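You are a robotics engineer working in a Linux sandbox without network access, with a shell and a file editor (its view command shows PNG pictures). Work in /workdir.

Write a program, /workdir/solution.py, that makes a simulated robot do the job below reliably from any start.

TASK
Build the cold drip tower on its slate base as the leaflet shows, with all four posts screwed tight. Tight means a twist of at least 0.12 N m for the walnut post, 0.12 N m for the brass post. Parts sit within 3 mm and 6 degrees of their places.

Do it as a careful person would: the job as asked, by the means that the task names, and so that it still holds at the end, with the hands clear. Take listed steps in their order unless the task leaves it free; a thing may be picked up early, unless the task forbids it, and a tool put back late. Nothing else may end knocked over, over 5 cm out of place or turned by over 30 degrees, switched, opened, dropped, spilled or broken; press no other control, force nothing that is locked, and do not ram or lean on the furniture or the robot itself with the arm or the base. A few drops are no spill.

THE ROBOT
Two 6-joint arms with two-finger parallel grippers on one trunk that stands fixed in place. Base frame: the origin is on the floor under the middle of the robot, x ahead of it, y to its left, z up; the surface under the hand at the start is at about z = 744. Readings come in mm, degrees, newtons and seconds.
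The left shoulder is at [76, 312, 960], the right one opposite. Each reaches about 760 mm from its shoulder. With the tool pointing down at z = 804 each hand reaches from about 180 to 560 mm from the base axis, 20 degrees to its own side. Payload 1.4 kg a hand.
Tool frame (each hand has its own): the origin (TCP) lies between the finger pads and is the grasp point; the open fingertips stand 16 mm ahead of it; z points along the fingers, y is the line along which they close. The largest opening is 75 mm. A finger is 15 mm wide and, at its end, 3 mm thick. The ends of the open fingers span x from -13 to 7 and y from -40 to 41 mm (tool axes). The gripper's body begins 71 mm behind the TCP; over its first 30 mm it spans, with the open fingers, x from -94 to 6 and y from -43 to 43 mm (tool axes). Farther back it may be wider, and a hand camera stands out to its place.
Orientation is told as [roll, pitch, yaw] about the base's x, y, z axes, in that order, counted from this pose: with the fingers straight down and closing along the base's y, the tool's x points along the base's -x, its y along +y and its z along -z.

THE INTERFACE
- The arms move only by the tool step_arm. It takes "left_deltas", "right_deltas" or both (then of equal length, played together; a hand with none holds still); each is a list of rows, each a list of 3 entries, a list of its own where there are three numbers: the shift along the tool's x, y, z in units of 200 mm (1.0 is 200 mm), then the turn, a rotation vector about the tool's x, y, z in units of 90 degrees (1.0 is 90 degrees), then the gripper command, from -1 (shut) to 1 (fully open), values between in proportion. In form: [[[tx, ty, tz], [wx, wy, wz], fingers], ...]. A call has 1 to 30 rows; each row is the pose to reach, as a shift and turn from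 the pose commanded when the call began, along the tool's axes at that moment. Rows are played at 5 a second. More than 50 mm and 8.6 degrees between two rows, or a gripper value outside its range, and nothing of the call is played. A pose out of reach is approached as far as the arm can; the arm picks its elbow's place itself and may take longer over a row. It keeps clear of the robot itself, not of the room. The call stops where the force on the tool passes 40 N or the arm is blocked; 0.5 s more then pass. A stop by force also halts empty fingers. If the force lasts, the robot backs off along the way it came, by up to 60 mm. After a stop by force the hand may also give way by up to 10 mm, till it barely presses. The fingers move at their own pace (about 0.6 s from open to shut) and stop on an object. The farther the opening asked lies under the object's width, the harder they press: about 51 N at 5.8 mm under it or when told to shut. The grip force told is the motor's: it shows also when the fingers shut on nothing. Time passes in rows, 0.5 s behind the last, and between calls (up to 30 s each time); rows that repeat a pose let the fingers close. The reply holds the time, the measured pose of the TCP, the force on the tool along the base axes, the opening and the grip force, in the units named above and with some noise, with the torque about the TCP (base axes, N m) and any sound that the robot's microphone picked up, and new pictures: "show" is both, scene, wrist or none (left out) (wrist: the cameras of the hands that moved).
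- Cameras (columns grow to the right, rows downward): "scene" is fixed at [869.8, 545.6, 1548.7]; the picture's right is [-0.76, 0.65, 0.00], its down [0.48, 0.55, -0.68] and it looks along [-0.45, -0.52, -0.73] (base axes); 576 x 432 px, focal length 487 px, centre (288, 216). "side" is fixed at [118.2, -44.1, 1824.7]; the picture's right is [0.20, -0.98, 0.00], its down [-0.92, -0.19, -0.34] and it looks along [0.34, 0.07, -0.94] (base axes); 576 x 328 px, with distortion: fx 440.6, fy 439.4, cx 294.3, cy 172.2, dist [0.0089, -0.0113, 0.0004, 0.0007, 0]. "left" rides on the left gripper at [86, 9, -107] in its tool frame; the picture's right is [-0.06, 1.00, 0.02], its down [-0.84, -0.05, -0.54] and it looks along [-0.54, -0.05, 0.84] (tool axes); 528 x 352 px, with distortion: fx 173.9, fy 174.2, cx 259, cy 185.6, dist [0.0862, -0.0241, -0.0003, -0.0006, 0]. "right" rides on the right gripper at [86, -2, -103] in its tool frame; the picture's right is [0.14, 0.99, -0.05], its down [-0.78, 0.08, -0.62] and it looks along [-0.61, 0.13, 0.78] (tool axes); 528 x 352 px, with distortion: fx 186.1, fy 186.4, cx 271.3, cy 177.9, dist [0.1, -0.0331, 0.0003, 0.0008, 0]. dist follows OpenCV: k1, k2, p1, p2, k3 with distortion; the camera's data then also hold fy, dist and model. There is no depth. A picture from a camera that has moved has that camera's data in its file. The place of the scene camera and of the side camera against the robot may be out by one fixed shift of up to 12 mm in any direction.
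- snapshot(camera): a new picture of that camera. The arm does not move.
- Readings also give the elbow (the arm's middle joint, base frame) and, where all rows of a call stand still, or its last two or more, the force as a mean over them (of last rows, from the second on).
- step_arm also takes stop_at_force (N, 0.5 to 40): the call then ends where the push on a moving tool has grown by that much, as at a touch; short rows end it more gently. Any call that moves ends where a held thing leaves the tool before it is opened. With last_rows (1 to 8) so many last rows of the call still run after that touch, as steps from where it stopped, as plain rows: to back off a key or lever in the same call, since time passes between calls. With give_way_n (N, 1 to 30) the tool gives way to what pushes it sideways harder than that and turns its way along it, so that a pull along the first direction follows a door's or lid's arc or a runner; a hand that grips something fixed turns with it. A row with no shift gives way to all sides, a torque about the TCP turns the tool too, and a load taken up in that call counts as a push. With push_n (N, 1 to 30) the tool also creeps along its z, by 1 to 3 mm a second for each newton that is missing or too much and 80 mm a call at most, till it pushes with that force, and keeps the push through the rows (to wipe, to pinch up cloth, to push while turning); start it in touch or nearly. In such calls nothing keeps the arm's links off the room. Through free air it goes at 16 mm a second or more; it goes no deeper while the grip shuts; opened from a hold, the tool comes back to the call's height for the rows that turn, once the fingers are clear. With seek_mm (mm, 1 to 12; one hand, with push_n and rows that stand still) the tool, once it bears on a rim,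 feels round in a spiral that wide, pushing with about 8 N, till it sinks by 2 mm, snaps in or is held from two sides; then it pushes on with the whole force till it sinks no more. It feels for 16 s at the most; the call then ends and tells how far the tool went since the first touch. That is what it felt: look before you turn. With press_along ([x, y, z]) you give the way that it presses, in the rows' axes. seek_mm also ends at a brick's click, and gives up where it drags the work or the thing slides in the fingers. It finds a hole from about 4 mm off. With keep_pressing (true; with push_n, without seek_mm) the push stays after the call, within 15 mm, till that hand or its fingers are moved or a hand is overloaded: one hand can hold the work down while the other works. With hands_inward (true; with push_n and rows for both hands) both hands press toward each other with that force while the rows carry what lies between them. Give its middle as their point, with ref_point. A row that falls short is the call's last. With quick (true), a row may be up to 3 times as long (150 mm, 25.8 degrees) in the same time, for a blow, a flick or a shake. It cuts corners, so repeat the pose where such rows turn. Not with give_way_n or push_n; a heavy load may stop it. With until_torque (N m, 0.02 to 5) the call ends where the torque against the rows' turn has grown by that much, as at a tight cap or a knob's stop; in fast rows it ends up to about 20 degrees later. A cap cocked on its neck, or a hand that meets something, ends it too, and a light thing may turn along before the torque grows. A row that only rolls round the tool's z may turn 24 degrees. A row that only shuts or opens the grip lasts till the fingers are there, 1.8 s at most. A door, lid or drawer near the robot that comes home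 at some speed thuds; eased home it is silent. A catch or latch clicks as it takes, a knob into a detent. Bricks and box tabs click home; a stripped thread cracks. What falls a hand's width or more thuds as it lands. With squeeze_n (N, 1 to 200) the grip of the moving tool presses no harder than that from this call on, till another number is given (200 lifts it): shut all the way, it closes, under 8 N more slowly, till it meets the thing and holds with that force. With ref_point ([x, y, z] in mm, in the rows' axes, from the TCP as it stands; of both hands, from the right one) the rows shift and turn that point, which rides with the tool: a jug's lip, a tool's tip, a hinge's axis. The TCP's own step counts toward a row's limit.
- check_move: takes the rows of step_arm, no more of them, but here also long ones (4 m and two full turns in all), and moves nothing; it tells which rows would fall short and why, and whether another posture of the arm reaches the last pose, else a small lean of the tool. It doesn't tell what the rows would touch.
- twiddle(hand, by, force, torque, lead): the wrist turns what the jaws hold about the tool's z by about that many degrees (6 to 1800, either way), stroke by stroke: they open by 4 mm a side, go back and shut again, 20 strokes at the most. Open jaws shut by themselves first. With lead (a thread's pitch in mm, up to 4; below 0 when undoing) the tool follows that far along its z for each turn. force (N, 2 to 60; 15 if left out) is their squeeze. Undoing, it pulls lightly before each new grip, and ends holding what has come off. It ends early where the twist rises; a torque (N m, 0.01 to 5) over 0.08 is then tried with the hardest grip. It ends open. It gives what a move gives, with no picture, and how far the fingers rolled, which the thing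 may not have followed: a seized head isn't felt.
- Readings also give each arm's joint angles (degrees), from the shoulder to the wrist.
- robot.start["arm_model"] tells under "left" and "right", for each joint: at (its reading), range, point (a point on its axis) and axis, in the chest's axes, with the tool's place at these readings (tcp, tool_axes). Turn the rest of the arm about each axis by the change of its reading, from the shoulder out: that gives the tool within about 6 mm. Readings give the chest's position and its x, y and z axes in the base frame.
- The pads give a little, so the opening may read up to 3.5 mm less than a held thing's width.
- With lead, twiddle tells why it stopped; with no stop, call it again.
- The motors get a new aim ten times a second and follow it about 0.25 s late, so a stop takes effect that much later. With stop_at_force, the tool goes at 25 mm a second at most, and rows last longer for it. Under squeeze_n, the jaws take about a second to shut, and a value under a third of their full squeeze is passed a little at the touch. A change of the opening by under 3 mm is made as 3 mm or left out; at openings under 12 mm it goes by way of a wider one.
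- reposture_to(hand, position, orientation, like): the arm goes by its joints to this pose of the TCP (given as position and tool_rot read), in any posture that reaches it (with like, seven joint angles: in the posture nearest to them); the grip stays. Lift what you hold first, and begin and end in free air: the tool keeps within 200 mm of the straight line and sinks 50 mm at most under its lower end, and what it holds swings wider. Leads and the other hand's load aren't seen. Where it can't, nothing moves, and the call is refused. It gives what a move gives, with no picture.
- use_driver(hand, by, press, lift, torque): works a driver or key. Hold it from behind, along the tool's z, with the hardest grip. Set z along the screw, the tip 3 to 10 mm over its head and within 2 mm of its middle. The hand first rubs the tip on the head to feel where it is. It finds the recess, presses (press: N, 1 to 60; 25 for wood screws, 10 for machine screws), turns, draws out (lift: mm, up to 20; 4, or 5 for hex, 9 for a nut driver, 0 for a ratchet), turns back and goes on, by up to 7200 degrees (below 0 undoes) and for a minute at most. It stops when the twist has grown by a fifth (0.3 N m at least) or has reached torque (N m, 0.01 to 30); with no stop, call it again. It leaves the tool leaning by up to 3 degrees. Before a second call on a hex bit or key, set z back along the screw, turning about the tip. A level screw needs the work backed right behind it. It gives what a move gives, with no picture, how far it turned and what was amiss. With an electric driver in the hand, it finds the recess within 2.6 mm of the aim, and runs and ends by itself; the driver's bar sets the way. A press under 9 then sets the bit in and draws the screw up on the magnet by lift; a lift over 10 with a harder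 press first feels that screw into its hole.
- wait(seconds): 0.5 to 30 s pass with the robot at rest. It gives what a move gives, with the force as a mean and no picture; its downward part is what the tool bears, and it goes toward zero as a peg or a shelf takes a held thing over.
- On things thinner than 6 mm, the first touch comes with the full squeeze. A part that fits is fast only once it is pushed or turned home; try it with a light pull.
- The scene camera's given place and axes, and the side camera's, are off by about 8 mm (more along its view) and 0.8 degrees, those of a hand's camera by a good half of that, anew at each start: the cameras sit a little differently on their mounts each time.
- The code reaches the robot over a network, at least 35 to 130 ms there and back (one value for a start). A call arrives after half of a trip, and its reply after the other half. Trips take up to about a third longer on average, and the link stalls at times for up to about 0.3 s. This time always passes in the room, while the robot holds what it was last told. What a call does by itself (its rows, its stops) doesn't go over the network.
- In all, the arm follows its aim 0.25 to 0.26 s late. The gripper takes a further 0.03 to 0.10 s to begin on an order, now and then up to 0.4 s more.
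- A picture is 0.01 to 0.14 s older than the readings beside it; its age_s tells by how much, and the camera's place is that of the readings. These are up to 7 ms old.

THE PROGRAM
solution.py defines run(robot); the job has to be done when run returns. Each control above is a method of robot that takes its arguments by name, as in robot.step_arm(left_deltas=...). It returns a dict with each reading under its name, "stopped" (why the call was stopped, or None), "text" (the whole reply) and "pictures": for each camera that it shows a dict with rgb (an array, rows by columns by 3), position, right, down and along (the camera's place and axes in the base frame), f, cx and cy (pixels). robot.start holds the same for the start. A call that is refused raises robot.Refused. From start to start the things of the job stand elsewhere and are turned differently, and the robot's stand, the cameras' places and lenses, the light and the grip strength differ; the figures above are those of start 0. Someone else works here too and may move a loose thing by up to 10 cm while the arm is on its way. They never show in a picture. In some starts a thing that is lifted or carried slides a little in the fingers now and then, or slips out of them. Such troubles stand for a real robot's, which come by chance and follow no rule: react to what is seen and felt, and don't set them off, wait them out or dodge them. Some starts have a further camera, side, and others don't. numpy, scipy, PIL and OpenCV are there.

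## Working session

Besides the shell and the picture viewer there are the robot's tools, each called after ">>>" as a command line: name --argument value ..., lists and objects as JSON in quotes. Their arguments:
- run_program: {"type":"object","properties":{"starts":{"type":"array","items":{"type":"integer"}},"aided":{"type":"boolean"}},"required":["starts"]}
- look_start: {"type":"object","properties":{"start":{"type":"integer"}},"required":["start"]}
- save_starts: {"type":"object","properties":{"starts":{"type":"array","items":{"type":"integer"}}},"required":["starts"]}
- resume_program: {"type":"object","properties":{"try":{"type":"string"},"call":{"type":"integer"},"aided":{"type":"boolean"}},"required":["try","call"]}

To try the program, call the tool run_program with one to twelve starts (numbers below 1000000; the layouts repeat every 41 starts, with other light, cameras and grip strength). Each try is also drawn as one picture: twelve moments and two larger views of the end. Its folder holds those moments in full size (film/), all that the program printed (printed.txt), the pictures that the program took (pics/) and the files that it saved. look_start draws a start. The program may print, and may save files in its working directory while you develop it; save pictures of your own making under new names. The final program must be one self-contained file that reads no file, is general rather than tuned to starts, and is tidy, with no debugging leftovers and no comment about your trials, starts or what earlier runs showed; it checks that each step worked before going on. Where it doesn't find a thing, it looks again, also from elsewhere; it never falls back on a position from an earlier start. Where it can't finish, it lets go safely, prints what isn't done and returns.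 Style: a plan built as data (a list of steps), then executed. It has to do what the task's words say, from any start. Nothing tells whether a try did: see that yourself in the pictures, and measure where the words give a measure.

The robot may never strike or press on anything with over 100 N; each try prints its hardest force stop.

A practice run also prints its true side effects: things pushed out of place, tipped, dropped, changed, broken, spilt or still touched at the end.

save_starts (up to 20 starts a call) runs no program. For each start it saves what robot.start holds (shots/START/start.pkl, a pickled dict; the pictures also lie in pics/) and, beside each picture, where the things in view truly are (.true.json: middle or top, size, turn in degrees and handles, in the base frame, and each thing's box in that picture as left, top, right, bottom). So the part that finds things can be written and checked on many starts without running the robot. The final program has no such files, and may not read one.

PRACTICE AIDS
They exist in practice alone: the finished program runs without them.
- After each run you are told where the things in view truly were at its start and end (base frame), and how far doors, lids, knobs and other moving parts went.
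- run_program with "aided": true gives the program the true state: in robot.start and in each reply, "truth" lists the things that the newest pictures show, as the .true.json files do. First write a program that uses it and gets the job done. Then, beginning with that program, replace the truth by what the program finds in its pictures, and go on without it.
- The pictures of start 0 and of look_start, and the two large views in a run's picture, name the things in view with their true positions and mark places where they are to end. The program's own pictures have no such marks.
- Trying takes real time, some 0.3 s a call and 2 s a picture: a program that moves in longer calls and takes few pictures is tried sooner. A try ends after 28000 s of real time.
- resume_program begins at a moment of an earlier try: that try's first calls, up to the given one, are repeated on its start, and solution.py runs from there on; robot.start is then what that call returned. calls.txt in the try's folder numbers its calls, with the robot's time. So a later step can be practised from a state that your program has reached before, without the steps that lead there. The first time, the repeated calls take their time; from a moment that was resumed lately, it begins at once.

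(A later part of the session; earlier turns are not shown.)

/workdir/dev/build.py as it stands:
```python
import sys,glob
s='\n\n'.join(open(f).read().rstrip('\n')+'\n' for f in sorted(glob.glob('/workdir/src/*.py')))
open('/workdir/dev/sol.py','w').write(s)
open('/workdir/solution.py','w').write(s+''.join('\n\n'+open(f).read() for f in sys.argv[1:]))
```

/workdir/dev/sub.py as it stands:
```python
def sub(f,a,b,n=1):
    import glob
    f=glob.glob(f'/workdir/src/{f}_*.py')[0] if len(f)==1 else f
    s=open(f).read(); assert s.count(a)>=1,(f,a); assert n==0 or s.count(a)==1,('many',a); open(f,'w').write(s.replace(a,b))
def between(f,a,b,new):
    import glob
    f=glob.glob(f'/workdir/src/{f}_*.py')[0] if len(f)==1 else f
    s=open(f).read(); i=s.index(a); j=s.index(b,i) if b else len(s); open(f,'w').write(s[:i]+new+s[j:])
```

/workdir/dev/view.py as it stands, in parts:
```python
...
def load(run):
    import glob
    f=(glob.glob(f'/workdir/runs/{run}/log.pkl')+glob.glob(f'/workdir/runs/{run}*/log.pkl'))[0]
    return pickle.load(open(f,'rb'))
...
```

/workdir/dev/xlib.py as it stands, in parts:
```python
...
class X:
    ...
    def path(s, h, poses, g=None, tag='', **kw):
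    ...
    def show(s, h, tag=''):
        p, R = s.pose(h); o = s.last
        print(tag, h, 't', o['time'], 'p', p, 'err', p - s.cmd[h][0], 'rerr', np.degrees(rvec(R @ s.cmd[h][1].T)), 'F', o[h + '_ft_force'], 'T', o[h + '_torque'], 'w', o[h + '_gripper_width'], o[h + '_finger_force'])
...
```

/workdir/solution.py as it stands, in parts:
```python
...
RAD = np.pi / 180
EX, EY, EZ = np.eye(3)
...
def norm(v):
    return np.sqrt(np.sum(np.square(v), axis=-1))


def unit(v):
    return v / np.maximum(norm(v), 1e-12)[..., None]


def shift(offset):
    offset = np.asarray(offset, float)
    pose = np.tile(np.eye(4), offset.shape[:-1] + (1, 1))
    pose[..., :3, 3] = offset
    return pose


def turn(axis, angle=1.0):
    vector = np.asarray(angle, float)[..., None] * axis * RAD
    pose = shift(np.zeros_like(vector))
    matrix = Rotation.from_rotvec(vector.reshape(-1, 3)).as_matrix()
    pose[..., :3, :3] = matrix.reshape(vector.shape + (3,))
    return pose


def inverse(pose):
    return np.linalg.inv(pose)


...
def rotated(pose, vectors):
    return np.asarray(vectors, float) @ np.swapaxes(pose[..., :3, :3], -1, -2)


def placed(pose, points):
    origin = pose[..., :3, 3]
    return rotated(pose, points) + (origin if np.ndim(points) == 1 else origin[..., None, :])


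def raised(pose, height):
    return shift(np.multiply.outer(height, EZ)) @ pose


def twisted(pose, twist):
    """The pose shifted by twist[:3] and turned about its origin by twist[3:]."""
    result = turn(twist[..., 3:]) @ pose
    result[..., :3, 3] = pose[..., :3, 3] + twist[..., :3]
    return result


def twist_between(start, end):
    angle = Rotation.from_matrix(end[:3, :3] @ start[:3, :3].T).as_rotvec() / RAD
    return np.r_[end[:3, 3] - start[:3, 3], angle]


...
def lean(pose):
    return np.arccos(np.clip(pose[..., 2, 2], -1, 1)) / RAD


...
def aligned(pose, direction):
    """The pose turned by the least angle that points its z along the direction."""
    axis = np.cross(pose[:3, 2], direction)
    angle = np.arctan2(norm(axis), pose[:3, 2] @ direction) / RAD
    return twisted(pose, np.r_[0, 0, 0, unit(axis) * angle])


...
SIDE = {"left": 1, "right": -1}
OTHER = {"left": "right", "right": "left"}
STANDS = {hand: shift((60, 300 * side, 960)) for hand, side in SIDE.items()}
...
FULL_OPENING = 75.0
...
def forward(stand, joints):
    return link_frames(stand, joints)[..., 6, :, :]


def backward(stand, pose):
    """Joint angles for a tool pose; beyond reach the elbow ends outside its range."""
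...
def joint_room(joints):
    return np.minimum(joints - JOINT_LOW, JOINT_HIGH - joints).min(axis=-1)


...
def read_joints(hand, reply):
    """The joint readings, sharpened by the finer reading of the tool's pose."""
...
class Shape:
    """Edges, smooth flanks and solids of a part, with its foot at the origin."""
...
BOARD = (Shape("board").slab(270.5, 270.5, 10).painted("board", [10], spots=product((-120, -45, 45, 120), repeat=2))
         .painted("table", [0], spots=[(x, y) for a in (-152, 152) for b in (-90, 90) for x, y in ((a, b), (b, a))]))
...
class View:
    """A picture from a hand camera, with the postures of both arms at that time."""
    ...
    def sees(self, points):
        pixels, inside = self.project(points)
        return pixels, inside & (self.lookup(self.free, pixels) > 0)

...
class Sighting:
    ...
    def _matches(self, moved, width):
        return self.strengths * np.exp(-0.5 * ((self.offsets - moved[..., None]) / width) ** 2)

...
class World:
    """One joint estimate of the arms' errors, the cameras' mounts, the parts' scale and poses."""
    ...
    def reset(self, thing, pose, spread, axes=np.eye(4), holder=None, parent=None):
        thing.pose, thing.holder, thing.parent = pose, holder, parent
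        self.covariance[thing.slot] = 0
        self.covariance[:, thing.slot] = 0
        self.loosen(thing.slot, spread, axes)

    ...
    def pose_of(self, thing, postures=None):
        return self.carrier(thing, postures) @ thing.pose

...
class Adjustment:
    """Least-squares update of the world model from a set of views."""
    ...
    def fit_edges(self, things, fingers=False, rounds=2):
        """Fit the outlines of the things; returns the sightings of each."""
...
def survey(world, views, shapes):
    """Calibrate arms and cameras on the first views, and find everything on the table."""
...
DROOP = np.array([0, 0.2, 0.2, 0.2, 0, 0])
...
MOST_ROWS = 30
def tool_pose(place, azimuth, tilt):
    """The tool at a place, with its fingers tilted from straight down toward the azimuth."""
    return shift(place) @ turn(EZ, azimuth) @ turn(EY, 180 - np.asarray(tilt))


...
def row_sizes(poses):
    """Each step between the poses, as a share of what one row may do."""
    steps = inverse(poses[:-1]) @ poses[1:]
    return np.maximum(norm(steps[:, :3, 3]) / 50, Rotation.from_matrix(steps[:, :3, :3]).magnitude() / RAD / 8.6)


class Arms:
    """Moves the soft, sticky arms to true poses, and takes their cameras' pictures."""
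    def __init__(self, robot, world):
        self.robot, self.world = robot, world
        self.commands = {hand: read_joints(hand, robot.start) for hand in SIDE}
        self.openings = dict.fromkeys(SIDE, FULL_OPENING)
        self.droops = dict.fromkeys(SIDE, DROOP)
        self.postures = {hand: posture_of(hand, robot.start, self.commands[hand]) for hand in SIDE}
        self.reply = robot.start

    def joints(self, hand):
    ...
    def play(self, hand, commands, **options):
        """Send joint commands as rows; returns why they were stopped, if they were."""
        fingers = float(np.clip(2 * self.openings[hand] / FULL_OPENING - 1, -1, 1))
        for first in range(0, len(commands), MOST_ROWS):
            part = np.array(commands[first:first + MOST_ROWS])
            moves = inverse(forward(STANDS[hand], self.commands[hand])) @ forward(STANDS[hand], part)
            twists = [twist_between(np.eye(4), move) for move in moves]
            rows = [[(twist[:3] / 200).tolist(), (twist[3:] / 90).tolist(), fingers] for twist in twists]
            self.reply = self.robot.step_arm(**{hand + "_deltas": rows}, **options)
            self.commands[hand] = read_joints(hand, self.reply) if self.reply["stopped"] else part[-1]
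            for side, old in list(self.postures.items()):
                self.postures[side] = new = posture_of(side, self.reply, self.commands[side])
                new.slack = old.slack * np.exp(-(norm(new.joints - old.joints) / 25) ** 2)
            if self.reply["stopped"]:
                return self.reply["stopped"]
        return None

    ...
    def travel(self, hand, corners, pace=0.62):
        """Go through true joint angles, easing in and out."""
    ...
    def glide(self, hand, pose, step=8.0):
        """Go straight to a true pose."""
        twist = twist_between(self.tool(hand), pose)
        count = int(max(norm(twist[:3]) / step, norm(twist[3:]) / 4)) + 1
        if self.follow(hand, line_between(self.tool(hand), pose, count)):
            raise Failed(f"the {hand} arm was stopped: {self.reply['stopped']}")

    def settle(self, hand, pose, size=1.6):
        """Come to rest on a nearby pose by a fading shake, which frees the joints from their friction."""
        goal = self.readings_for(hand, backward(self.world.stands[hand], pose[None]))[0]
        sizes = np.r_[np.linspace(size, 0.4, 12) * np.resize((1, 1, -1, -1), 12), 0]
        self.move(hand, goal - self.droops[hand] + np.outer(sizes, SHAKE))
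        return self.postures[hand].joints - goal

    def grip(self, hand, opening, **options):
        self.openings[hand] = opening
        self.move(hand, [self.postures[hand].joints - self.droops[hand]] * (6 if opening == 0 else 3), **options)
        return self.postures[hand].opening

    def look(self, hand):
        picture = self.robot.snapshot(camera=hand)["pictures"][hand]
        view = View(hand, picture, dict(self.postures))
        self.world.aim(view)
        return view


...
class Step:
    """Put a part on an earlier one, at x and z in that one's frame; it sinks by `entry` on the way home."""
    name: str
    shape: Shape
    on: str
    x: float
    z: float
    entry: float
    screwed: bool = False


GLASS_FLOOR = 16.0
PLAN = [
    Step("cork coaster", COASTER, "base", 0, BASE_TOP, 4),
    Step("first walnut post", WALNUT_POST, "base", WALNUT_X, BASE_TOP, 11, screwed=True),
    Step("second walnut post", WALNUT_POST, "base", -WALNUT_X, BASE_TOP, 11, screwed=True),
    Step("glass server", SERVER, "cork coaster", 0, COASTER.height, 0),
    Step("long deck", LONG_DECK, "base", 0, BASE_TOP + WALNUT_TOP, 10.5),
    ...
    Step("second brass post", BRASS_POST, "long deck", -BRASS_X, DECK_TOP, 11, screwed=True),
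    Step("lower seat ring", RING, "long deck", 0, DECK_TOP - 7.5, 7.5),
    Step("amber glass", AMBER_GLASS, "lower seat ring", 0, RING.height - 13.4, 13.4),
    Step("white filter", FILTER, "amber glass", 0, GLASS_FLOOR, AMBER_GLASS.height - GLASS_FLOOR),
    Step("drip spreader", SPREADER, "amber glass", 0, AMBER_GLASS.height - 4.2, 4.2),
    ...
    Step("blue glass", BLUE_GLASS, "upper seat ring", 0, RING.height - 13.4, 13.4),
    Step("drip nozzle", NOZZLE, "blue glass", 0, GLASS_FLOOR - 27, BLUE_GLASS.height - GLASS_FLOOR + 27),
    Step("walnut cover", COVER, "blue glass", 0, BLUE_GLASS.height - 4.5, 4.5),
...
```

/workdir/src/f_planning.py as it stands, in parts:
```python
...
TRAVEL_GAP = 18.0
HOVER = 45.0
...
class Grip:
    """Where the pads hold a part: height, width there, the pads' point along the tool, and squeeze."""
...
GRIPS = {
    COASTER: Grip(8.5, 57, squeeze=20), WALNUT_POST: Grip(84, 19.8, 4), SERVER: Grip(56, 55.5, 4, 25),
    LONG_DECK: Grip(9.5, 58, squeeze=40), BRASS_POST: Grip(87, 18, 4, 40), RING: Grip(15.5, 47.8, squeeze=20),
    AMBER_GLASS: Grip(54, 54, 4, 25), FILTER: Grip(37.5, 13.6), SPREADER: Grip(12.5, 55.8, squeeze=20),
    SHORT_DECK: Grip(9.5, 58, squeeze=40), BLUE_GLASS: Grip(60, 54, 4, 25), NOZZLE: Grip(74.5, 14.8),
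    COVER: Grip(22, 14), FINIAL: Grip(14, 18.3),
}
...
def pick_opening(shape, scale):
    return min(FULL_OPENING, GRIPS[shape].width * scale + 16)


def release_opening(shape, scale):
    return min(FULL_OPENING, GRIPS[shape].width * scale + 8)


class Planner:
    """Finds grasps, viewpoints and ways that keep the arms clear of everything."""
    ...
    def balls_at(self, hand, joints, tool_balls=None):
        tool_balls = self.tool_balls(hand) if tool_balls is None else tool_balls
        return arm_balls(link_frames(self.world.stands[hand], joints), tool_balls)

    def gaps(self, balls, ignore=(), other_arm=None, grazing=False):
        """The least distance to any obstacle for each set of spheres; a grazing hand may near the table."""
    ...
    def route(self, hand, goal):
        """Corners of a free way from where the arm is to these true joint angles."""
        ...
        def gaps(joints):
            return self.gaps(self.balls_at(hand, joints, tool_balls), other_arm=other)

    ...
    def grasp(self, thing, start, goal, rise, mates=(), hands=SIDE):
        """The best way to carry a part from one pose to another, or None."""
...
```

```bash
cd /workdir && python3 - <<'EOF'
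import sys; sys.path.insert(0,'/workdir/dev')
from sub import *
sub('e','''        for first in range(0, len(commands), MOST_ROWS):
            part = np.array(commands[first:first + MOST_ROWS])
''','''        way = np.array([self.commands[hand], *commands])
        counts = (row_sizes(forward(STANDS[hand], way)) / 0.95).astype(int)
        commands = np.concatenate([np.linspace(a, b, count + 2)[1:] for a, b, count in zip(way, way[1:], counts)])
        for first in range(0, len(commands), MOST_ROWS):
            part = commands[first:first + MOST_ROWS]
''')
sub('e','norm(twist[3:]) / 4))','norm(twist[3:]) / min(step, 7)))')
sub('e','''        self.reply = robot.start
''','''        self.reply, self.views = robot.start, {}
''')
sub('e','''        view = View(hand, picture, dict(self.postures))
''','''        self.views[hand] = view = View(hand, picture, dict(self.postures))
''')
sub('f','RING: Grip(15.5','RING: Grip(17.5')
sub('f','FINIAL: Grip(14,','FINIAL: Grip(16,')
sub('g','''    screwed: bool = False
''','''    drop: float = 0.0
    screwed: bool = False
''')
sub('g','BASE_TOP, 4)','BASE_TOP, 4, drop=4)')
sub('g','AMBER_GLASS.height - GLASS_FLOOR)','AMBER_GLASS.height - GLASS_FLOOR, drop=3)')
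sub('g','GLASS_FLOOR + 27)','GLASS_FLOOR + 27, drop=12)')
sub('g','7.5, 7.5)','7.5, 7.5, drop=2)',0)
open('src/f_planning.py','a').write('''
    def viewpoint(self, hand, target, other_arm, eyes=(), steepness=25, ignore=()):
        """True joint angles from which the hand's camera sees the target, and not as the given eyes do."""
        world, view, count = self.world, self.arms.views[hand], 5000
        azimuth, elevation, distance, pan, dip = self.random.uniform(
            (0, 5, 135, -45, -5), (360, 85, 330, 45, 50), (count, 5)).T
        ways = (turn(EZ, azimuth) @ turn(EY, elevation))[:, :3, 0]
        tools = tool_pose(target - ways * distance[:, None], azimuth + pan, 90 - elevation - dip)
        tools = tools @ shift(-world.mounts[hand][:3, 3])
        joints = backward(world.stands[hand], tools)
        surroundings = placed(view.pose @ inverse(tools @ world.mounts[hand]), target + 28 * np.r_[np.eye(3), -np.eye(3)])
        merits = -distance / 50 - np.abs(elevation - steepness) / 20 - norm(joints - self.arms.joints(hand)) / 150
        for eye in eyes:
            merits += 5 * norm(np.cross(ways, unit(target - eye))) / len(eyes)
        order = np.argsort(-merits)
        order = order[((joint_room(joints) > 5) & view.sees(surroundings)[1].all(axis=1))[order]][:250]
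        if len(order) == 0:
            return None
        sights = target - ways[order, None] * np.linspace(32, distance[order], 30, axis=1)[..., None]
        sights = np.concatenate([sights, np.zeros(sights.shape[:2] + (1,))], axis=-1)
        good = self.gaps(sights, [t for t in world.things if t.shape.clear or t in ignore], other_arm) > 2
        good &= self.gaps(self.balls_at(hand, joints[order]), other_arm=other_arm) > TRAVEL_GAP + 6
        return joints[order[good][0]] if good.any() else None
''')
EOF
cat > src/h_building.py <<'EOF'
# ---------------------------------------------------------------- building

# Places in free air from which the left hand surveys the table: x, y, z, azimuth and tilt.
LOOKOUTS = [(270, 440, 945, 0, 0), (400, 450, 940, -20, 5), (490, 400, 940, -60, 10), (480, 260, 940, 0, 20),
            (520, 330, 940, 60, 15), (370, 250, 940, 40, 0), (260, 250, 940, 0, -5), (260, 60, 940, -10, 0),
            (380, 60, 940, -70, 0), (470, 100, 940, 40, 10), (520, 60, 1000, -30, 45), (450, 150, 1080, -50, 40),
            (270, 440, 1000, 30, 0)]


def lookout(hand, x, y, z, azimuth, tilt):
    return tool_pose((x, y * SIDE[hand], z), azimuth * SIDE[hand], tilt)


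def support(sightings):
    """How much of a thing's expected outline the views show."""
    weights = np.array([sighting.trust.sum() for sighting in sightings])
    return weights @ [sighting.support for sighting in sightings] / (weights.sum() + 1)


class Builder:
    """Carries out the steps of the plan."""

    def __init__(self, robot):
        self.world = World(robot.start)
        self.arms = Arms(robot, self.world)
        self.planner = Planner(self.world, self.arms)
        self.built = {}

    def begin(self):
        views = []
        for hand, place in product(SIDE, LOOKOUTS):
            self.arms.glide(hand, lookout(hand, *place), step=35)
            views.append(self.arms.look(hand))
        survey(self.world, views, [step.shape for step in PLAN])
        self.world.covariance *= 4
        self.built["base"] = self.world.base

    def go(self, hand, pose):
        self.arms.travel(hand, self.planner.route(hand, backward(self.world.stands[hand], pose)))

    def park(self, hand):
        rest = lookout(hand, *LOOKOUTS[-1])
        if norm(twist_between(self.arms.tool(hand), rest)) > 40:
            self.arms.openings[hand] = FULL_OPENING
            self.go(hand, rest)

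    def observe(self, hands, things):
        """Take pictures and fit the things to them; returns the sightings of each."""
        return Adjustment(self.world, [self.arms.look(hand) for hand in hands]).fit_edges(list(things))

    def near(self, place, reach=130):
        return [t for t in self.world.things if not t.holder and t.shape is not BOARD
                and norm(self.world.pose_of(t)[:3, 3] - place[:3, 3]) < reach]

    def seat(self, step):
        """A step's goal in the frame of the part that it goes on."""
        return shift(np.array([step.x, 0, step.z]) * self.world.scale)

    def goal(self, step):
        return self.world.pose_of(self.built[step.on]) @ self.seat(step)

    def take(self, thing, grasp, pick):
        """Note that the hand now holds the thing, centred and squared by the pads."""
        error = twist_between(np.eye(4), inverse(self.arms.tool(grasp.hand)) @ pick) * (1, 0, 1, 0, 1, 0)
        held = twisted(np.eye(4), error) @ grasp.held
        pads = shift(EZ * GRIPS[thing.shape].bite - held[:3, 3])
        self.world.reset(thing, held, (1.5, 0.6, 1.5, 0.7, 2, 0.7), pads, holder=grasp.hand)

    def tool_for(self, thing, near, goal):
        """The tool's pose that brings the held thing to the goal, turned as little as may be from `near`."""
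        pose = aligned(near @ thing.pose, goal[:3, 2])
        if not thing.shape.round:
            pose = goal @ turn(EZ, 180 * (pose[:3, 0] @ goal[:3, 0] < 0))
        return shift(goal[:3, 3] - pose[:3, 3]) @ pose @ inverse(thing.pose)
EOF
cat > dev/dlib.py <<'EOF'
import pickle, time, traceback, os, glob
np.set_printoptions(precision=2, suppress=True, linewidth=200)
class Tap:
    def __init__(s, robot):
        s.r = robot; s.start = robot.start; s.Refused = robot.Refused; s.n = 0; s.log = []; s.t = robot.start['time']; s.truth = robot.start.get('truth')
    def __getattr__(s, name):
        f = getattr(s.r, name)
        def call(**kw):
            o = f(**kw); s.n += 1; s.t = o.get('time', s.t); s.truth = o.get('truth') or s.truth
            s.log.append((name, kw, {k: v for k, v in o.items() if k != 'pictures'})); return o
        return call
SHAPES = {s.name: s for s in list(globals().values()) if isinstance(s, Shape)}
class Pk(pickle.Pickler):
    def persistent_id(s, o):
        if isinstance(o, Shape): return 'S' + o.name
        if isinstance(o, Tap): return 'T'
        if isinstance(o, type) and o.__module__ == Shape.__module__ and globals().get(o.__name__) is o: return 'C' + o.__name__
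class Un(pickle.Unpickler):
    def persistent_load(s, k): return SHAPES[k[1:]] if k[0] == 'S' else globals()[k[1:]] if k[0] == 'C' else TAP
TAP = None
def dump(o, name):
    with open(name, 'wb') as f: Pk(f).dump(o)
def undump(name): return Un(open(name, 'rb')).load()
def say(*a): print(f'[{TAP.n} {TAP.t:.0f}s]', *a, flush=True)
def overlay(S, name):
    views = list({id(s.view): s.view for l in S.values() for s in l}.values())
    for v in views:
        im = cv2.resize(v.rgb, None, fx=3, fy=3, interpolation=cv2.INTER_CUBIC)
        for l in S.values():
            for s in l:
                if s.view is v:
                    for p, q in zip(s.pixels + s.normals * s.moved[:, None], s._matches(s.moved, .8).max(1)):
                        cv2.circle(im, tuple(np.rint((p + .5) * 3 - .5).astype(int).tolist()), 1, (0, 255, 0) if q > .3 else (255, 0, 255), -1)
        cv2.imwrite(f'{name}{v.hand[0]}.jpg', im[::-1, ::-1, ::-1], [1, 80])
_observe = Builder.observe
def observe(self, *a, **k):
    S = _observe(self, *a, **k); overlay(S, f'o{TAP.n:04d}'); return S
Builder.observe = observe
def checkpoint(b): dump(b, f'c{TAP.n:04d}.pkl'); say('checkpoint')
def boot(robot):
    global TAP
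    TAP = Tap(robot)
    if robot.start['time'] > 1:
        for f in sorted(glob.glob('/workdir/runs/*/c*.pkl'))[::-1]:
            b = undump(f)
            if abs(b.arms.reply['time'] - robot.start['time']) < 40 and norm(np.subtract(b.arms.reply['left_position'] + b.arms.reply['right_position'], robot.start['left_position'] + robot.start['right_position'])) < 1:
                TAP.n = int(f[-8:-4]); say('resumed', f); return b
    b = Builder(TAP); b.begin(); say('scale', b.world.scale, len(b.world.things), os.path.exists('/workdir/runs')); return b
def run(robot):
    try: main(boot(robot))
    except Exception: traceback.print_exc(file=__import__('sys').stdout)
    pickle.dump(TAP.log, open('calls.pkl', 'wb'))
EOF
cat > dev/x1.py <<'EOF'
def err(b,h,T): return twist_between(T,b.arms.tool(h))
def pick(b,step):
    w,A,P=b.world,b.arms,b.planner
    c=[(P.grasp(t,t.pose,raised(b.goal(step),step.drop),step.entry*w.scale+20),t) for t in w.things if t.shape is step.shape and not t.parent]
    g,t=max([x for x in c if x[0]],key=lambda x:x[0].merit); h=g.hand; say(step.name,h,180-lean(g.pick),g.merit)
    rel=inverse(t.pose)@g.pick; b.park(OTHER[h]); A.openings[h]=pick_opening(t.shape,w.scale)
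    b.go(h,raised(g.pick,HOVER)); say('hover',err(b,h,raised(g.pick,HOVER))); e0=err(b,h,t.pose@rel)
    S=b.observe([h],b.near(t.pose)); say('sup',support(S[t]),'upd',err(b,h,t.pose@rel)-e0,w.scale)
    A.glide(h,raised(t.pose@rel,6)); say('glide',err(b,h,raised(t.pose@rel,6))); e0=err(b,h,t.pose@rel)
    S=b.observe([h],b.near(t.pose)); say('sup',support(S[t]),'upd',err(b,h,t.pose@rel)-e0,w.scale)
    m=A.settle(h,t.pose@rel); say('settle',err(b,h,t.pose@rel),m)
    o=A.grip(h,0,squeeze_n=GRIPS[t.shape].squeeze); say('opening',o,GRIPS[t.shape].width*w.scale,err(b,h,t.pose@rel))
    T=t.pose@rel; b.take(t,g,T); A.glide(h,raised(T,HOVER)); say('lift',err(b,h,raised(T,HOVER)),A.postures[h].opening); p0=t.pose
    S=b.observe([h],[t]); say('held',support(S[t]),twist_between(p0,t.pose),w.scale)
    return t,g
def off(b,t,step):
    p=inverse(b.goal(step))@b.world.pose_of(t,b.arms.postures); R=b.goal(step)
    return np.r_[rotated(R,p[:3,3]),rotated(R,p[:3,2])[:2]/RAD]
def bring(b,t,g,step):
    w,A,P=b.world,b.arms,b.planner; h=g.hand; o=OTHER[h]; E=step.entry*w.scale
    tool=lambda z:b.tool_for(t,g.place,raised(b.goal(step),z))
    b.go(h,tool(E+20)); say('above',off(b,t,step))
    S=b.observe([h],b.near(b.goal(step))+[t]); say('own',off(b,t,step),support(S[t]),w.scale)
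    swept=P.balls_at(h,backward(w.stands[h],np.array([tool(0),tool(E+20),tool(E+45)]))).reshape(-1,4)
    q=P.viewpoint(o,raised(b.goal(step),E)[:3,3],swept,[A.views[h].eye]); hands=[h]
    if q is not None: A.travel(o,P.route(o,q)); hands.append(o)
    S=b.observe(hands,b.near(b.goal(step))+[t]); say('both',len(hands),off(b,t,step),support(S[t]),w.scale)
    for k in range(3):
        m=A.settle(h,tool(E+7)); say('settle',off(b,t,step),m); A.droops[h]=A.droops[h]+m*.6/(k+1)
        S=b.observe(hands,b.near(b.goal(step))+[t]); say('  look',off(b,t,step),support(S[t]),w.scale)
    return tool,hands
def main(b):
    w,A,P=b.world,b.arms,b.planner
    for step in PLAN[:2]:
        t,g=pick(b,step); h=g.hand; tool,hands=bring(b,t,g,step)
        A.glide(h,tool(-3),3); say('down',off(b,t,step),A.reply[h+'_ft_force'])
        S=b.observe(hands,b.near(b.goal(step))+[t]); say('  look',off(b,t,step),support(S[t]))
        for k in range(2):
            A.settle(h,tool(min(off(b,t,step)[2]-5,step.entry-5)),1.4); say('shake',off(b,t,step),A.reply[h+'_ft_force'])
        S=b.observe(hands,b.near(b.goal(step))+[t]); say('  look',off(b,t,step),support(S[t]))
        p=inverse(w.pose_of(b.built[step.on]))@w.pose_of(t,A.postures)
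        A.grip(h,release_opening(t.shape,w.scale)); w.reset(t,p,(1,1,3,1,1,.1),parent=b.built[step.on]); b.built[step.name]=t; A.droops[h]=DROOP
        A.glide(h,raised(A.tool(h),HOVER))
        S=b.observe(hands,b.near(b.goal(step))); say('  final',off(b,t,step),support(S[t]))
        b.park(OTHER[h]); checkpoint(b)
EOF
python3 dev/build.py dev/dlib.py dev/x1.py && python3 -c "import solution" && cat > dev/fake.py <<'EOF'
"""dry run: ideal arms, blank pictures"""
import sys; sys.path.insert(0,'/workdir'); sys.path.insert(0,'/workdir/dev')
import os; os.makedirs('/tmp/fake',exist_ok=True); os.chdir('/tmp/fake')
import solution as S; sys.modules['sol']=S
from solution import *
from view import load
d=sys.argv[1] if len(sys.argv)>1 else '010_start43'
class Fake:
    Refused=RuntimeError
    def __init__(s): s.start=load(d)[0]['o']; s.o=dict(s.start); s.T={h:forward(STANDS[h],read_joints(h,s.start)) for h in SIDE}
    def step_arm(s,**kw):
        for h in SIDE:
            if h+'_deltas' in kw:
                r=kw[h+'_deltas']; P=np.array([np.eye(4)]+[twisted(np.eye(4),np.r_[np.array(a)*200,np.array(b)*90]) for a,b,c in r]); assert row_sizes(P).max()<1
                s.T[h]=T=s.T[h]@P[-1]; q=backward(STANDS[h],T); k=SIDE[h]
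                s.o.update({h+'_position':list(T[:3,3]),h+'_tool_rot':Rotation.from_matrix((T@turn(EY,180))[:3,:3]).as_euler('xyz',degrees=True),h+'_joint angles':[-k*q[0],q[1],0,q[2]+90,q[3],k*q[4]+90,-k*q[5]],h+'_gripper_width':max(18,(r[-1][2]+1)*37.5),'stopped':None,'time':s.o['time']+len(r)/5+.6})
        return dict(s.o)
    def snapshot(s,camera): return {'pictures':s.start['pictures']}
def fsurvey(w,v,sh):
    w2=pickle.load(open(f'/workdir/tmp/f{d}.pkl','rb'))[0]; w.__dict__.update(w2.__dict__)
    for t in w.things: t.shape=SHAPES[t.shape.name]
S.survey=fsurvey
f=Fake()
for p in f.start['pictures'].values(): p['rgb']=p['rgb']*0
run(f)
EOF
time python3 dev/fake.py | cut -c1-150 | tail -42
```

```text
[60 80s] held 0.0 [0. 0. 0. 0. 0. 0.] 0.959118116501331
[61 83s] above [-0.32  1.89 22.61 -0.32  0.55]
[62 83s] own [-0.32  1.89 22.61 -0.32  0.55] 0.0 0.959118116501331
[66 91s] both 2 [-0.32  1.89 22.61 -0.32  0.55] 0.0 0.959118116501331
[67 94s] settle [ 1.95  1.69 12.94 -0.45 -0.45] [-0.  -0.2 -0.2 -0.2  0.   0. ]
[69 94s]   look [ 1.95  1.69 12.94 -0.45 -0.45] 0.0 0.959118116501331
[70 97s] settle [ 0.78  0.68 11.67 -0.18 -0.22] [ 0.   -0.08 -0.08 -0.08  0.    0.  ]
[72 97s]   look [ 0.78  0.68 11.67 -0.18 -0.22] 0.0 0.959118116501331
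[73 100s] settle [ 0.55  0.47 11.42 -0.12 -0.18] [ 0.   -0.06 -0.06 -0.06  0.    0.  ]
[75 100s]   look [ 0.55  0.47 11.42 -0.12 -0.18] 0.0 0.959118116501331
[76 102s] down [ -3.04  -2.7  -12.92   0.68   0.52] [-0.5, 0.6, -0.5]
[78 102s]   look [ -3.04  -2.7  -12.92   0.68   0.52] 0.0
[79 105s] shake [  0.46   0.4  -17.46  -0.1   -0.15] [-0.5, 0.6, -0.5]
[80 109s] shake [  0.47   0.41 -21.99  -0.1   -0.15] [-0.5, 0.6, -0.5]
[82 109s]   look [  0.47   0.41 -21.99  -0.1   -0.15] 0.0
[86 112s]   final [  0.47   0.41 -21.99  -0.1   -0.15] 0.0
[88 119s] checkpoint
[88 119s] first walnut post left 12.007929547534616 -8.634993503935416
[90 129s] hover [ 7.24 -6.86 -0.17 -0.93 -1.14 -1.28]
[91 129s] sup 0.0 upd [0. 0. 0. 0. 0. 0.] 0.959118116501331
[92 131s] glide [-0.54  4.89 -7.22  0.72  0.39  1.27]
[93 131s] sup 0.0 upd [0. 0. 0. 0. 0. 0.] 0.959118116501331
[94 134s] settle [ 2.29 -0.69  2.19 -0.17 -0.57 -0.01] [-0.  -0.2 -0.2 -0.2 -0.  -0. ]
[95 136s] opening 18 18.990538706726355 [ 4.57 -1.38  4.4  -0.33 -1.13 -0.01]
[96 138s] lift [ 5.57  1.58 12.05 -0.4  -1.73 -0.4 ] 18
[97 138s] held 0.0 [0. 0. 0. 0. 0. 0.] 0.959118116501331
[98 141s] above [ 2.37 -2.84 34.98 -1.33  0.35]
[99 141s] own [ 2.37 -2.84 34.98 -1.33  0.35] 0.0 0.959118116501331
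[102 147s] both 2 [ 2.37 -2.84 34.98 -1.33  0.35] 0.0 0.959118116501331
[103 150s] settle [ 2.5  -1.89 19.75 -0.47  0.28] [-0.  -0.2 -0.2 -0.2  0.  -0. ]
[105 150s]   look [ 2.5  -1.89 19.75 -0.47  0.28] 0.0 0.959118116501331
[106 154s] settle [ 1.   -0.76 18.42 -0.19  0.07] [-0.   -0.08 -0.08 -0.08  0.   -0.  ]
[108 154s]   look [ 1.   -0.76 18.42 -0.19  0.07] 0.0 0.959118116501331
[109 157s] settle [ 0.7  -0.53 18.16 -0.13  0.03] [-0.   -0.06 -0.06 -0.06  0.   -0.  ]
[111 157s]   look [ 0.7  -0.53 18.16 -0.13  0.03] 0.0 0.959118116501331
[112 159s] down [ -3.57   2.84 -11.77   0.72  -0.61] [-0.2, 0.4, 0.0]
[114 159s]   look [ -3.57   2.84 -11.77   0.72  -0.61] 0.0
[115 162s] shake [  0.6   -0.45 -16.3   -0.1    0.01] [-0.2, 0.4, 0.0]
[116 166s] shake [  0.6   -0.46 -20.82  -0.1    0.01] [-0.2, 0.4, 0.0]
[118 166s]   look [  0.6   -0.46 -20.82  -0.1    0.01] 0.0
[122 169s]   final [  0.6   -0.46 -20.82  -0.1    0.01] 0.0
[123 175s] checkpoint
real	0m4.196s
user	0m7.621s
sys	0m0.123s
```

>>> run_program --starts '[43,47,81]' --aided true

```text
start 43: the program ran to its end; ended at 209 s after 121 calls; force stops 0; side effects: none; picture: runs/011_start43/film.png
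truly, at the start (base frame, mm): slate tower base middle [391.0, -4.0, 760.0], turned -78.0 degrees; cork coaster middle [215.0, -215.0, 759.0], turned -39.0 degrees; glass server middle [305.0, -218.0, 789.0], turned 122.0 degrees; long deck middle [233.0, 120.0, 765.0], turned 46.0 degrees; short deck middle [360.0, 175.0, 760.0], turned 97.0 degrees; black seat ring middle [248.0, 237.0, 762.0], turned -145.0 degrees; brass finial middle [339.0, 275.0, 767.0], turned -162.0 degrees; black seat ring middle [363.0, 338.0, 762.0], turned -100.0 degrees; brass finial middle [411.0, 358.0, 767.0], turned -120.0 degrees; amber grounds glass middle [383.0, -232.0, 787.0], turned -89.0 degrees; white filter middle [202.0, -305.0, 774.0], turned -153.0 degrees; drip spreader middle [297.0, -319.0, 762.0], turned -7.0 degrees; blue water glass middle [403.0, -297.0, 793.0], turned -97.0 degrees; drip nozzle middle [333.0, -418.0, 792.0], turned -94.0 degrees; walnut cover middle [237.0, -393.0, 767.0], turned 61.0 degrees; walnut post middle [464.0, 226.0, 807.0], turned 57.0 degrees
truly, at the end (base frame, mm): slate tower base middle [391.0, -4.0, 760.0], turned -78.0 degrees; cork coaster middle [215.0, -215.0, 759.0], turned -39.0 degrees; glass server middle [305.0, -218.0, 789.0], turned 122.0 degrees; long deck middle [233.0, 120.0, 765.0], turned 45.0 degrees; short deck middle [360.0, 175.0, 760.0], turned 97.0 degrees; black seat ring middle [248.0, 237.0, 762.0], turned -145.0 degrees; brass finial middle [339.0, 275.0, 767.0], turned -162.0 degrees; black seat ring middle [363.0, 338.0, 762.0], turned -100.0 degrees; brass finial middle [409.0, 360.0, 767.0], turned -113.0 degrees; amber grounds glass middle [383.0, -232.0, 787.0], turned -89.0 degrees;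 white filter middle [202.0, -305.0, 774.0], turned -153.0 degrees; drip spreader middle [297.0, -319.0, 762.0], turned -7.0 degrees; blue water glass middle [403.0, -297.0, 793.0], turned -97.0 degrees; drip nozzle middle [333.0, -418.0, 792.0], turned -94.0 degrees; walnut cover middle [237.0, -393.0, 767.0], turned 61.0 degrees; walnut post middle [464.0, 226.0, 807.0], turned 57.0 degrees
tle [-6.84 17.82 15.09 -0.03  0.93] [ 1.67 -4.39  4.51 -0.63 -0.67  0.08]
[75 134s]   look [-6.87 16.66 14.66  0.11  1.29] 0.21119359822322797 0.9585038741934682
[76 137s] down [-4.01 10.72  3.15 -0.52  1.46] [-0.8, 2.9, 0.5]
[78 137s]   look [-3.14 12.02  3.9  -0.62  1.37] 0.07754449790913724
[79 140s] shake [-3.03 12.11  2.82 -0.58  1.12] [0.7, -0.5, -0.8]
[80 143s] shake [-5.42 13.25  1.57 -0.39  1.03] [-0.4, 0.9, 0.1]
[82 143s]   look [-5.23 13.18  1.41 -0.39  1.07] 0.06874225072677417
[86 147s]   final [-4.11 11.6   0.81  0.56 -0.27] 0.21099816968345408
[87 152s] checkpoint
[87 152s] first walnut post left 12.003004532730387 -8.621558397788977
[88 155s] hover [-7.97 88.02 19.   -1.29  0.42  4.38]
[89 155s] sup 0.8623234073303406 upd [-1.16 -1.42  0.06 -0.08  0.25 -0.15] 0.9591314475178082
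[90 159s] glide [-5.13 85.11 22.95 -2.01 -0.28  4.48]
[91 159s] sup 0.7683295227478363 upd [ 0.    1.46 -0.16  0.05  0.11  0.28] 0.9591738783669427
[92 162s] settle [-12.    86.95  13.65  -1.37   1.56   4.36] [12.79 -4.86  4.57  3.44 -2.03  8.32]
[93 164s] opening 16.5 18.991642791665466 [-28.71 175.54  15.95  -2.05   3.38   9.52]
[94 170s] lift [-9.13 86.93 11.33 -1.4   1.46  4.23] 16.5
[95 170s] held 0.23723202815521674 [-4.76 -1.82 -5.08  0.3  -1.94  0.4 ] 0.9591673355305075
[96 173s] above [-0.45 77.76 56.74  0.88  2.27]
[97 173s] own [-0.32 78.38 56.64  0.87  2.13] 0.020497051937207748 0.9594954210625618
[100 180s] both 2 [-0.3  79.5  57.21  0.92  2.26] 0.05957680442876982 0.959604644266715
[101 183s] settle [-3.96 78.64 39.29  1.12  1.78] [ 17.12 -12.32   4.12   8.65  -4.28  12.37]
[103 183s]   look [-4.49 79.39 40.04  1.07  1.76] 0.12527817939016075 0.9596962447484229
[104 187s] settle [-14.71  25.18  19.78   0.61   0.97] [ 2.79 -6.62  4.84  1.82 -1.1   0.78]
[106 187s]   look [-15.63  25.12  20.19   0.97   1.02] 0.1738374792284872 0.9597564413334576
[107 190s] settle [-9.3  14.94 22.85 -0.15  1.02] [ 1.46 -5.16  3.47  1.01 -0.59  0.3 ]
[109 190s]   look [-8.43 15.35 22.33 -0.12  1.02] 0.07738140477855905 0.9597148171748567
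[110 193s] down [-6.31  8.35  3.21 -0.32  1.23] [-0.9, 2.5, 0.9]
[112 193s]   look [-5.86  8.6   3.36 -0.56  1.16] 0.07777185040722658
[113 197s] shake [-8.59 12.2   2.38 -0.25  0.97] [0.8, -1.7, 0.5]
[114 200s] shake [-10.93  13.34   0.75  -0.12   0.9 ] [-0.7, 0.0, 1.5]
[116 200s]   look [-10.62  12.87   0.79  -0.13   0.97] 0.1250343681486311
[120 202s]   final [-10.06  14.97   4.89  -0.01   1.37] 0.16491290417067217
[121 209s] checkpoint

start 47: the program ran to its end; ended at 200 s after 113 calls; force stops 0; side effects: none; picture: runs/011_start47/film.png
truly, at the start (base frame, mm): slate tower base middle [429.0, -3.0, 746.0], turned -95.0 degrees; cork coaster middle [244.0, -178.0, 745.0], turned 75.0 degrees; glass server middle [438.0, -191.0, 775.0], turned 122.0 degrees; long deck middle [221.0, 137.0, 751.0], turned -86.0 degrees; short deck middle [344.0, 217.0, 747.0], turned -99.0 degrees; black seat ring middle [210.0, 310.0, 749.0], turned -85.0 degrees; brass finial middle [343.0, 400.0, 753.0], turned 5.0 degrees; black seat ring middle [384.0, 402.0, 749.0], turned 171.0 degrees; brass finial middle [259.0, 354.0, 753.0], turned 128.0 degrees; amber grounds glass middle [400.0, -306.0, 773.0], turned 73.0 degrees; white filter middle [241.0, -284.0, 761.0], turned 32.0 degrees; drip spreader middle [312.0, -296.0, 748.0], turned 104.0 degrees; blue water glass middle [329.0, -178.0, 780.0], turned 75.0 degrees; drip nozzle middle [310.0, -413.0, 779.0], turned -91.0 degrees; walnut cover middle [248.0, -398.0, 753.0], turned -34.0 degrees; walnut post middle [438.0, 226.0, 794.0], turned -132.0 degrees
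truly, at the end (base frame, mm): slate tower base middle [429.0, -3.0, 746.0], turned -95.0 degrees; cork coaster middle [244.0, -178.0, 745.0], turned 75.0 degrees; glass server middle [438.0, -191.0, 775.0], turned 122.0 degrees; long deck middle [221.0, 137.0, 751.0], turned -86.0 degrees; short deck middle [344.0, 217.0, 747.0], turned -99.0 degrees; black seat ring middle [210.0, 310.0, 749.0], turned -85.0 degrees; brass finial middle [343.0, 400.0, 753.0], turned 5.0 degrees; black seat ring middle [384.0, 402.0, 749.0], turned 171.0 degrees; brass finial middle [259.0, 354.0, 753.0], turned 128.0 degrees; amber grounds glass middle [400.0, -306.0, 773.0], turned 73.0 degrees; white filter middle [241.0, -284.0, 761.0], turned 32.0 degrees; drip spreader middle [312.0, -296.0, 748.0], turned 104.0 degrees; blue water glass middle [329.0, -178.0, 780.0], turned 74.0 degrees; drip nozzle middle [310.0, -413.0, 779.0], turned -91.0 degrees; walnut cover middle [248.0, -398.0, 753.0], turned -34.0 degrees; walnut post middle [438.0, 226.0, 794.0], turned -132.0 degrees
-0.13  -1.27] 0.3932193932901559 0.9754954409124309
[68 125s] settle [11.7  -9.54 18.79 -0.3  -0.57] [-1.76 -0.31 -1.16  0.99  0.16  0.62]
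[69 125s]   look [ 12.23 -10.64  18.14  -0.29  -0.48] 0.46336245483937566 0.9755621935149269
[70 128s] down [12.73 -5.63 10.81 -1.06 -0.84] [1.1, 0.8, 2.8]
[71 128s]   look [13.62 -6.11 11.8  -1.03 -1.09] 0.22193416655060452
[72 131s] shake [10.24 -8.36  6.41 -0.39 -0.34] [0.2, 0.0, -1.3]
[73 134s] shake [11.11 -7.08  7.47 -0.52 -0.58] [-0.1, 0.1, 0.1]
[74 134s]   look [10.2  -6.46  6.94  0.02 -0.88] 0.4189187263506871
[77 138s]   final [ 8.31 -6.49 11.67 -0.74 -1.  ] 0.930453392793154
[77 138s] checkpoint
[77 138s] first walnut post left 23.978987707348608 -7.0750999942079815
[80 150s] hover [ 0.52  1.64  2.71  0.08 -0.22  0.07]
[81 150s] sup 0.8100786502529472 upd [-1.12 -0.08  0.98 -0.04  0.   -0.1 ] 0.9760327514599111
[82 152s] glide [ 0.91  1.03  3.16 -0.12 -0.51  0.28]
[83 152s] sup 0.8851771547205445 upd [-0.14  0.24  0.83  0.1  -0.18 -0.16] 0.9760406335607853
[84 155s] settle [ 1.69  1.23  1.76  0.01 -0.27  0.27] [ 0.11 -0.09 -0.28  0.09  0.05 -0.09]
[85 157s] opening 18.5 19.32560454450355 [ 1.5   1.17  1.54  0.06 -0.23  0.26]
[86 159s] lift [-0.32  1.16 -3.87  0.18  0.02 -0.13] 18.5
[87 159s] held 0.8799302931381439 [ 0.9  -0.22 -2.46  0.22  2.08 -0.11] 0.976158004285408
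[88 163s] above [ 2.01 -0.14 33.21 -0.59  0.4 ]
[89 163s] own [ 3.94 -0.95 33.14 -1.05  0.66] 0.8217315898701285 0.9761680200727868
[92 170s] both 2 [ 3.97 -1.38 32.7  -1.95  1.43] 0.8991190293878343 0.9765195391836853
[93 174s] settle [-0.56  0.86 15.41  0.27 -0.23] [ 0.02  0.32 -0.08  0.04  0.05 -0.11]
[95 174s]   look [-0.68  0.35 15.56  0.17 -0.09] 0.8575021955731623 0.9768549366415996
[96 177s] settle [ 0.34  0.78 16.91  0.09 -0.18] [ 0.04  0.17 -0.14  0.08  0.05 -0.02]
[98 177s]   look [ 0.12  0.7  16.96  0.06 -0.15] 0.8536860373616176 0.9770336507142904
[99 181s] settle [-0.05  0.66 16.84  0.09 -0.09] [ 0.04  0.06  0.04 -0.07 -0.02 -0.04]
[101 181s]   look [ 0.15  0.6  16.8   0.05 -0.02] 0.851715230861546 0.9771511488317908
[102 183s] down [ 1.93 -1.54  9.85 -0.63  0.34] [0.0, 0.6, 5.3]
[104 183s]   look [ 1.95 -0.95 10.12 -0.5   0.21] 0.836677146562846
[105 186s] shake [ 0.64  0.12  7.75 -0.27  0.18] [0.5, -0.4, 0.4]
[106 190s] shake [0.47 0.64 3.82 0.   0.01] [2.6, -1.8, -0.8]
[108 190s]   look [ 0.42  0.08  3.85 -0.02 -0.  ] 0.838808323709227
[112 193s]   final [-0.04  0.13  3.    0.19 -0.  ] 0.8389375325138755
[113 200s] checkpoint

start 81: the program ran to its end; ended at 186 s after 112 calls; force stops 0; side effects: none; picture: runs/011_start81/film.png
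truly, at the start (base frame, mm): slate tower base middle [446.0, 39.0, 762.0], turned 170.0 degrees; cork coaster middle [312.0, 436.0, 760.0], turned 147.0 degrees; glass server middle [490.0, 420.0, 793.0], turned -129.0 degrees; long deck middle [337.0, -259.0, 768.0], turned 92.0 degrees; short deck middle [428.0, -264.0, 762.0], turned 82.0 degrees; black seat ring middle [320.0, -102.0, 764.0], turned -110.0 degrees; brass finial middle [459.0, -94.0, 769.0], turned -48.0 degrees; black seat ring middle [407.0, -138.0, 764.0], turned -36.0 degrees; brass finial middle [471.0, -162.0, 769.0], turned -87.0 degrees; amber grounds glass middle [402.0, 463.0, 791.0], turned 9.0 degrees; white filter middle [312.0, 323.0, 778.0], turned 59.0 degrees; drip spreader middle [394.0, 318.0, 764.0], turned -100.0 degrees; blue water glass middle [479.0, 338.0, 798.0], turned -78.0 degrees; drip nozzle middle [552.0, 233.0, 797.0], turned 93.0 degrees; walnut cover middle [448.0, 268.0, 770.0], turned 33.0 degrees; walnut post middle [535.0, -121.0, 813.0], turned 180.0 degrees
truly, at the end (base frame, mm): slate tower base middle [446.0, 39.0, 762.0], turned 171.0 degrees; cork coaster middle [446.0, 38.0, 771.0], turned 90.0 degrees; glass server middle [490.0, 420.0, 793.0], turned -129.0 degrees; long deck middle [337.0, -259.0, 768.0], turned 92.0 degrees; short deck middle [428.0, -264.0, 762.0], turned 82.0 degrees; black seat ring middle [320.0, -102.0, 764.0], turned -110.0 degrees; brass finial middle [459.0, -94.0, 769.0], turned -48.0 degrees; black seat ring middle [407.0, -138.0, 764.0], turned -36.0 degrees; brass finial middle [471.0, -162.0, 769.0], turned -87.0 degrees; amber grounds glass middle [402.0, 463.0, 791.0], turned 9.0 degrees; white filter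 middle [312.0, 323.0, 778.0], turned 59.0 degrees; drip spreader middle [394.0, 318.0, 764.0], turned -100.0 degrees; blue water glass middle [479.0, 338.0, 798.0], turned -78.0 degrees; drip nozzle middle [552.0, 233.0, 797.0], turned 93.0 degrees; walnut cover middle [448.0, 268.0, 770.0], turned 33.0 degrees; walnut post middle [370.0, 51.0, 828.0], turned -141.0 degrees
 0.16 -0.1 ] 0.860288196953805 1.0595810321547912
[68 120s] settle [-0.09 -0.35 10.65 -0.02 -0.21] [-0.06  0.13 -0.16  0.05  0.16 -0.12]
[69 120s]   look [ 0.66  0.6  10.5  -0.06 -0.13] 0.8703436559090693 1.05960316844938
[70 121s] down [ 3.87 -1.16  5.66 -0.76  0.37] [1.3, 0.3, 2.8]
[71 121s]   look [ 4.1  -1.98  6.07 -0.9   0.48] 0.9136199761118303
[72 125s] shake [ 2.1  -0.01  3.69 -0.46  0.16] [0.0, -0.3, -0.6]
[73 128s] shake [ 1.79  0.5   2.6  -0.41  0.19] [1.8, -1.2, 0.4]
[74 128s]   look [ 1.13  0.35  2.55 -0.51  0.25] 0.8352386648311049
[77 131s]   final [-1.84  1.76  4.77  0.78 -0.53] 0.9168554164252474
[77 131s] checkpoint
[77 131s] first walnut post right 29.94428643932116 -8.343584428017953
[79 140s] hover [-0.04 -2.22  5.6   0.26 -0.27  0.01]
[80 140s] sup 0.9016888567542889 upd [ 0.01 -0.81  0.52 -0.06 -0.   -0.02] 1.0597556891706286
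[81 142s] glide [ 2.56 -1.95  6.7   0.4  -0.73  0.02]
[82 142s] sup 0.9072906742397046 upd [-1.14 -0.01 -0.37 -0.03  0.1   0.15] 1.0599832367645887
[83 145s] settle [ 0.72  1.14 -1.6  -0.    0.04  0.02] [ 0.06  0.33 -0.28 -0.09 -0.02  0.06]
[84 147s] opening 20.4 20.987668087938857 [ 0.63  0.73 -1.7   0.04  0.09 -0.05]
[85 149s] lift [-0.23 -0.34 -9.66 -0.42  0.82  0.11] 20.6
[86 149s] held 0.9427128635296461 [ 0.33 -0.11  0.83  0.1   0.1  -0.06] 1.059825798525124
[87 152s] above [-0.46 -3.29 25.19  0.69  0.75]
[88 152s] own [ 0.12 -3.8  24.41  0.63  0.89] 0.918642326908785 1.0598648749915887
[91 158s] both 2 [-0.28 -4.02 25.13  0.55  0.72] 0.8120982256994825 1.0604298662002094
[92 161s] settle [-0.87 -0.5  16.18  0.22  0.45] [ 0.09  0.42 -0.32  0.24 -0.17 -0.  ]
[94 161s]   look [-0.49 -0.66 17.37  0.28  0.36] 0.8556932860299029 1.0604981339839588
[95 164s] settle [-0.52 -2.45 14.92  0.32  0.24] [-0.12  0.16  0.38 -0.27  0.02  0.06]
[97 164s]   look [-1.7  -1.94 15.22  0.39  0.32] 0.8439717606295368 1.0605391415443068
[98 168s] settle [-0.8   0.56 17.46  0.16  0.11] [ 0.06  0.19 -0.17  0.04  0.06 -0.07]
[100 168s]   look [-0.2   0.48 17.7   0.15 -0.01] 0.8607513695102788 1.0605722110998348
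[101 170s] down [ 0.53  1.71  9.72 -0.32 -0.57] [-0.7, -0.1, 6.2]
[103 170s]   look [ 0.49  1.07  9.84 -0.33 -0.49] 0.8514749602976053
[104 174s] shake [-0.09  0.4   8.35 -0.05 -0.2 ] [0.4, 0.1, -1.4]
[105 177s] shake [-1.1  -0.89  3.76 -0.02  0.13] [-1.0, 0.8, -1.4]
[107 177s]   look [-0.36 -0.05  3.95 -0.13 -0.01] 0.8444990898346332
[111 180s]   final [-0.51 -0.3   4.23  0.05  0.22] 0.8523021257203293
[112 186s] checkpoint
```

```bash
cd /workdir && head -4 runs/011_start43/printed.txt; head -4 runs/011_start47/printed.txt; python3 - <<'EOF'
import pickle,re
for s in (43,47,81):
    L=pickle.load(open(f'runs/011_start{s}/calls.pkl','rb')); t=0
    for i,(n,kw,o) in enumerate(L):
        if n=='step_arm':
            k=[k for k in kw if 'deltas' in k][0]; dt=o['time']-t-len(kw[k])/5; t=o['time']
            tx=o['text'].split('\n')[0]
            if i==0 and s==43: print(o['text'][:300], list(o))
            if len(tx)>45: print(s,i+1,k,len(kw[k]),round(dt,1),o['stopped'],tx[:400],o[k[:-7]+'_position'],o[k[:-7]+'_joint angles'])
EOF
```

```text
[52 66s] scale 0.956495409191005 22 True
[52 66s] cork coaster left 18.005643599900537 -27.649051872751308
[54 104s] hover [13.09 54.44  8.38  0.26  0.64  2.74]
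[55 104s] sup 0.6347870511499293 upd [-0.33  3.44  1.57  0.31  0.22  0.16] 0.9578470229778074
[52 66s] scale 0.9739850942049044 22 True
[52 66s] cork coaster right 5.857812230609596 -24.14994701285083
[53 102s] hover [ 5.82 -5.   14.41  1.37 -0.75 -8.36]
[54 102s] sup 0.9312504041734914 upd [-1.35 -1.56  1.96  0.07 -0.16  0.1 ] 0.975267221923486
time: 1.4
left_position: [270.5, 440.2, 942.1]
left_tool_rot: [0.0, 0.5, -0.3]
left_ft_force: [-0.6, 1.2, 2.8]
left_torque: [-0.01, 0.11, -0.1]
left_gripper_width: 75.0
left_finger_force: 0.1
left_joint angles: [-28.7, 5.1, 0.0, 108.0, 67.3, 90.2, -29.0]
left_elbow: [98.1, 321.1, 1222.7]
right_posit ['stopped', 'text', 'time', 'left_position', 'left_tool_rot', 'left_ft_force', 'left_torque', 'left_gripper_width', 'left_finger_force', 'left_joint angles', 'left_elbow', 'right_position', 'right_tool_rot', 'right_ft_force', 'right_torque', 'right_gripper_width', 'right_finger_force', 'right_joint angles', 'right_elbow', "left joints allow a turn about the tool's z of", 'chest position', 'chest axes', 'truth']
```

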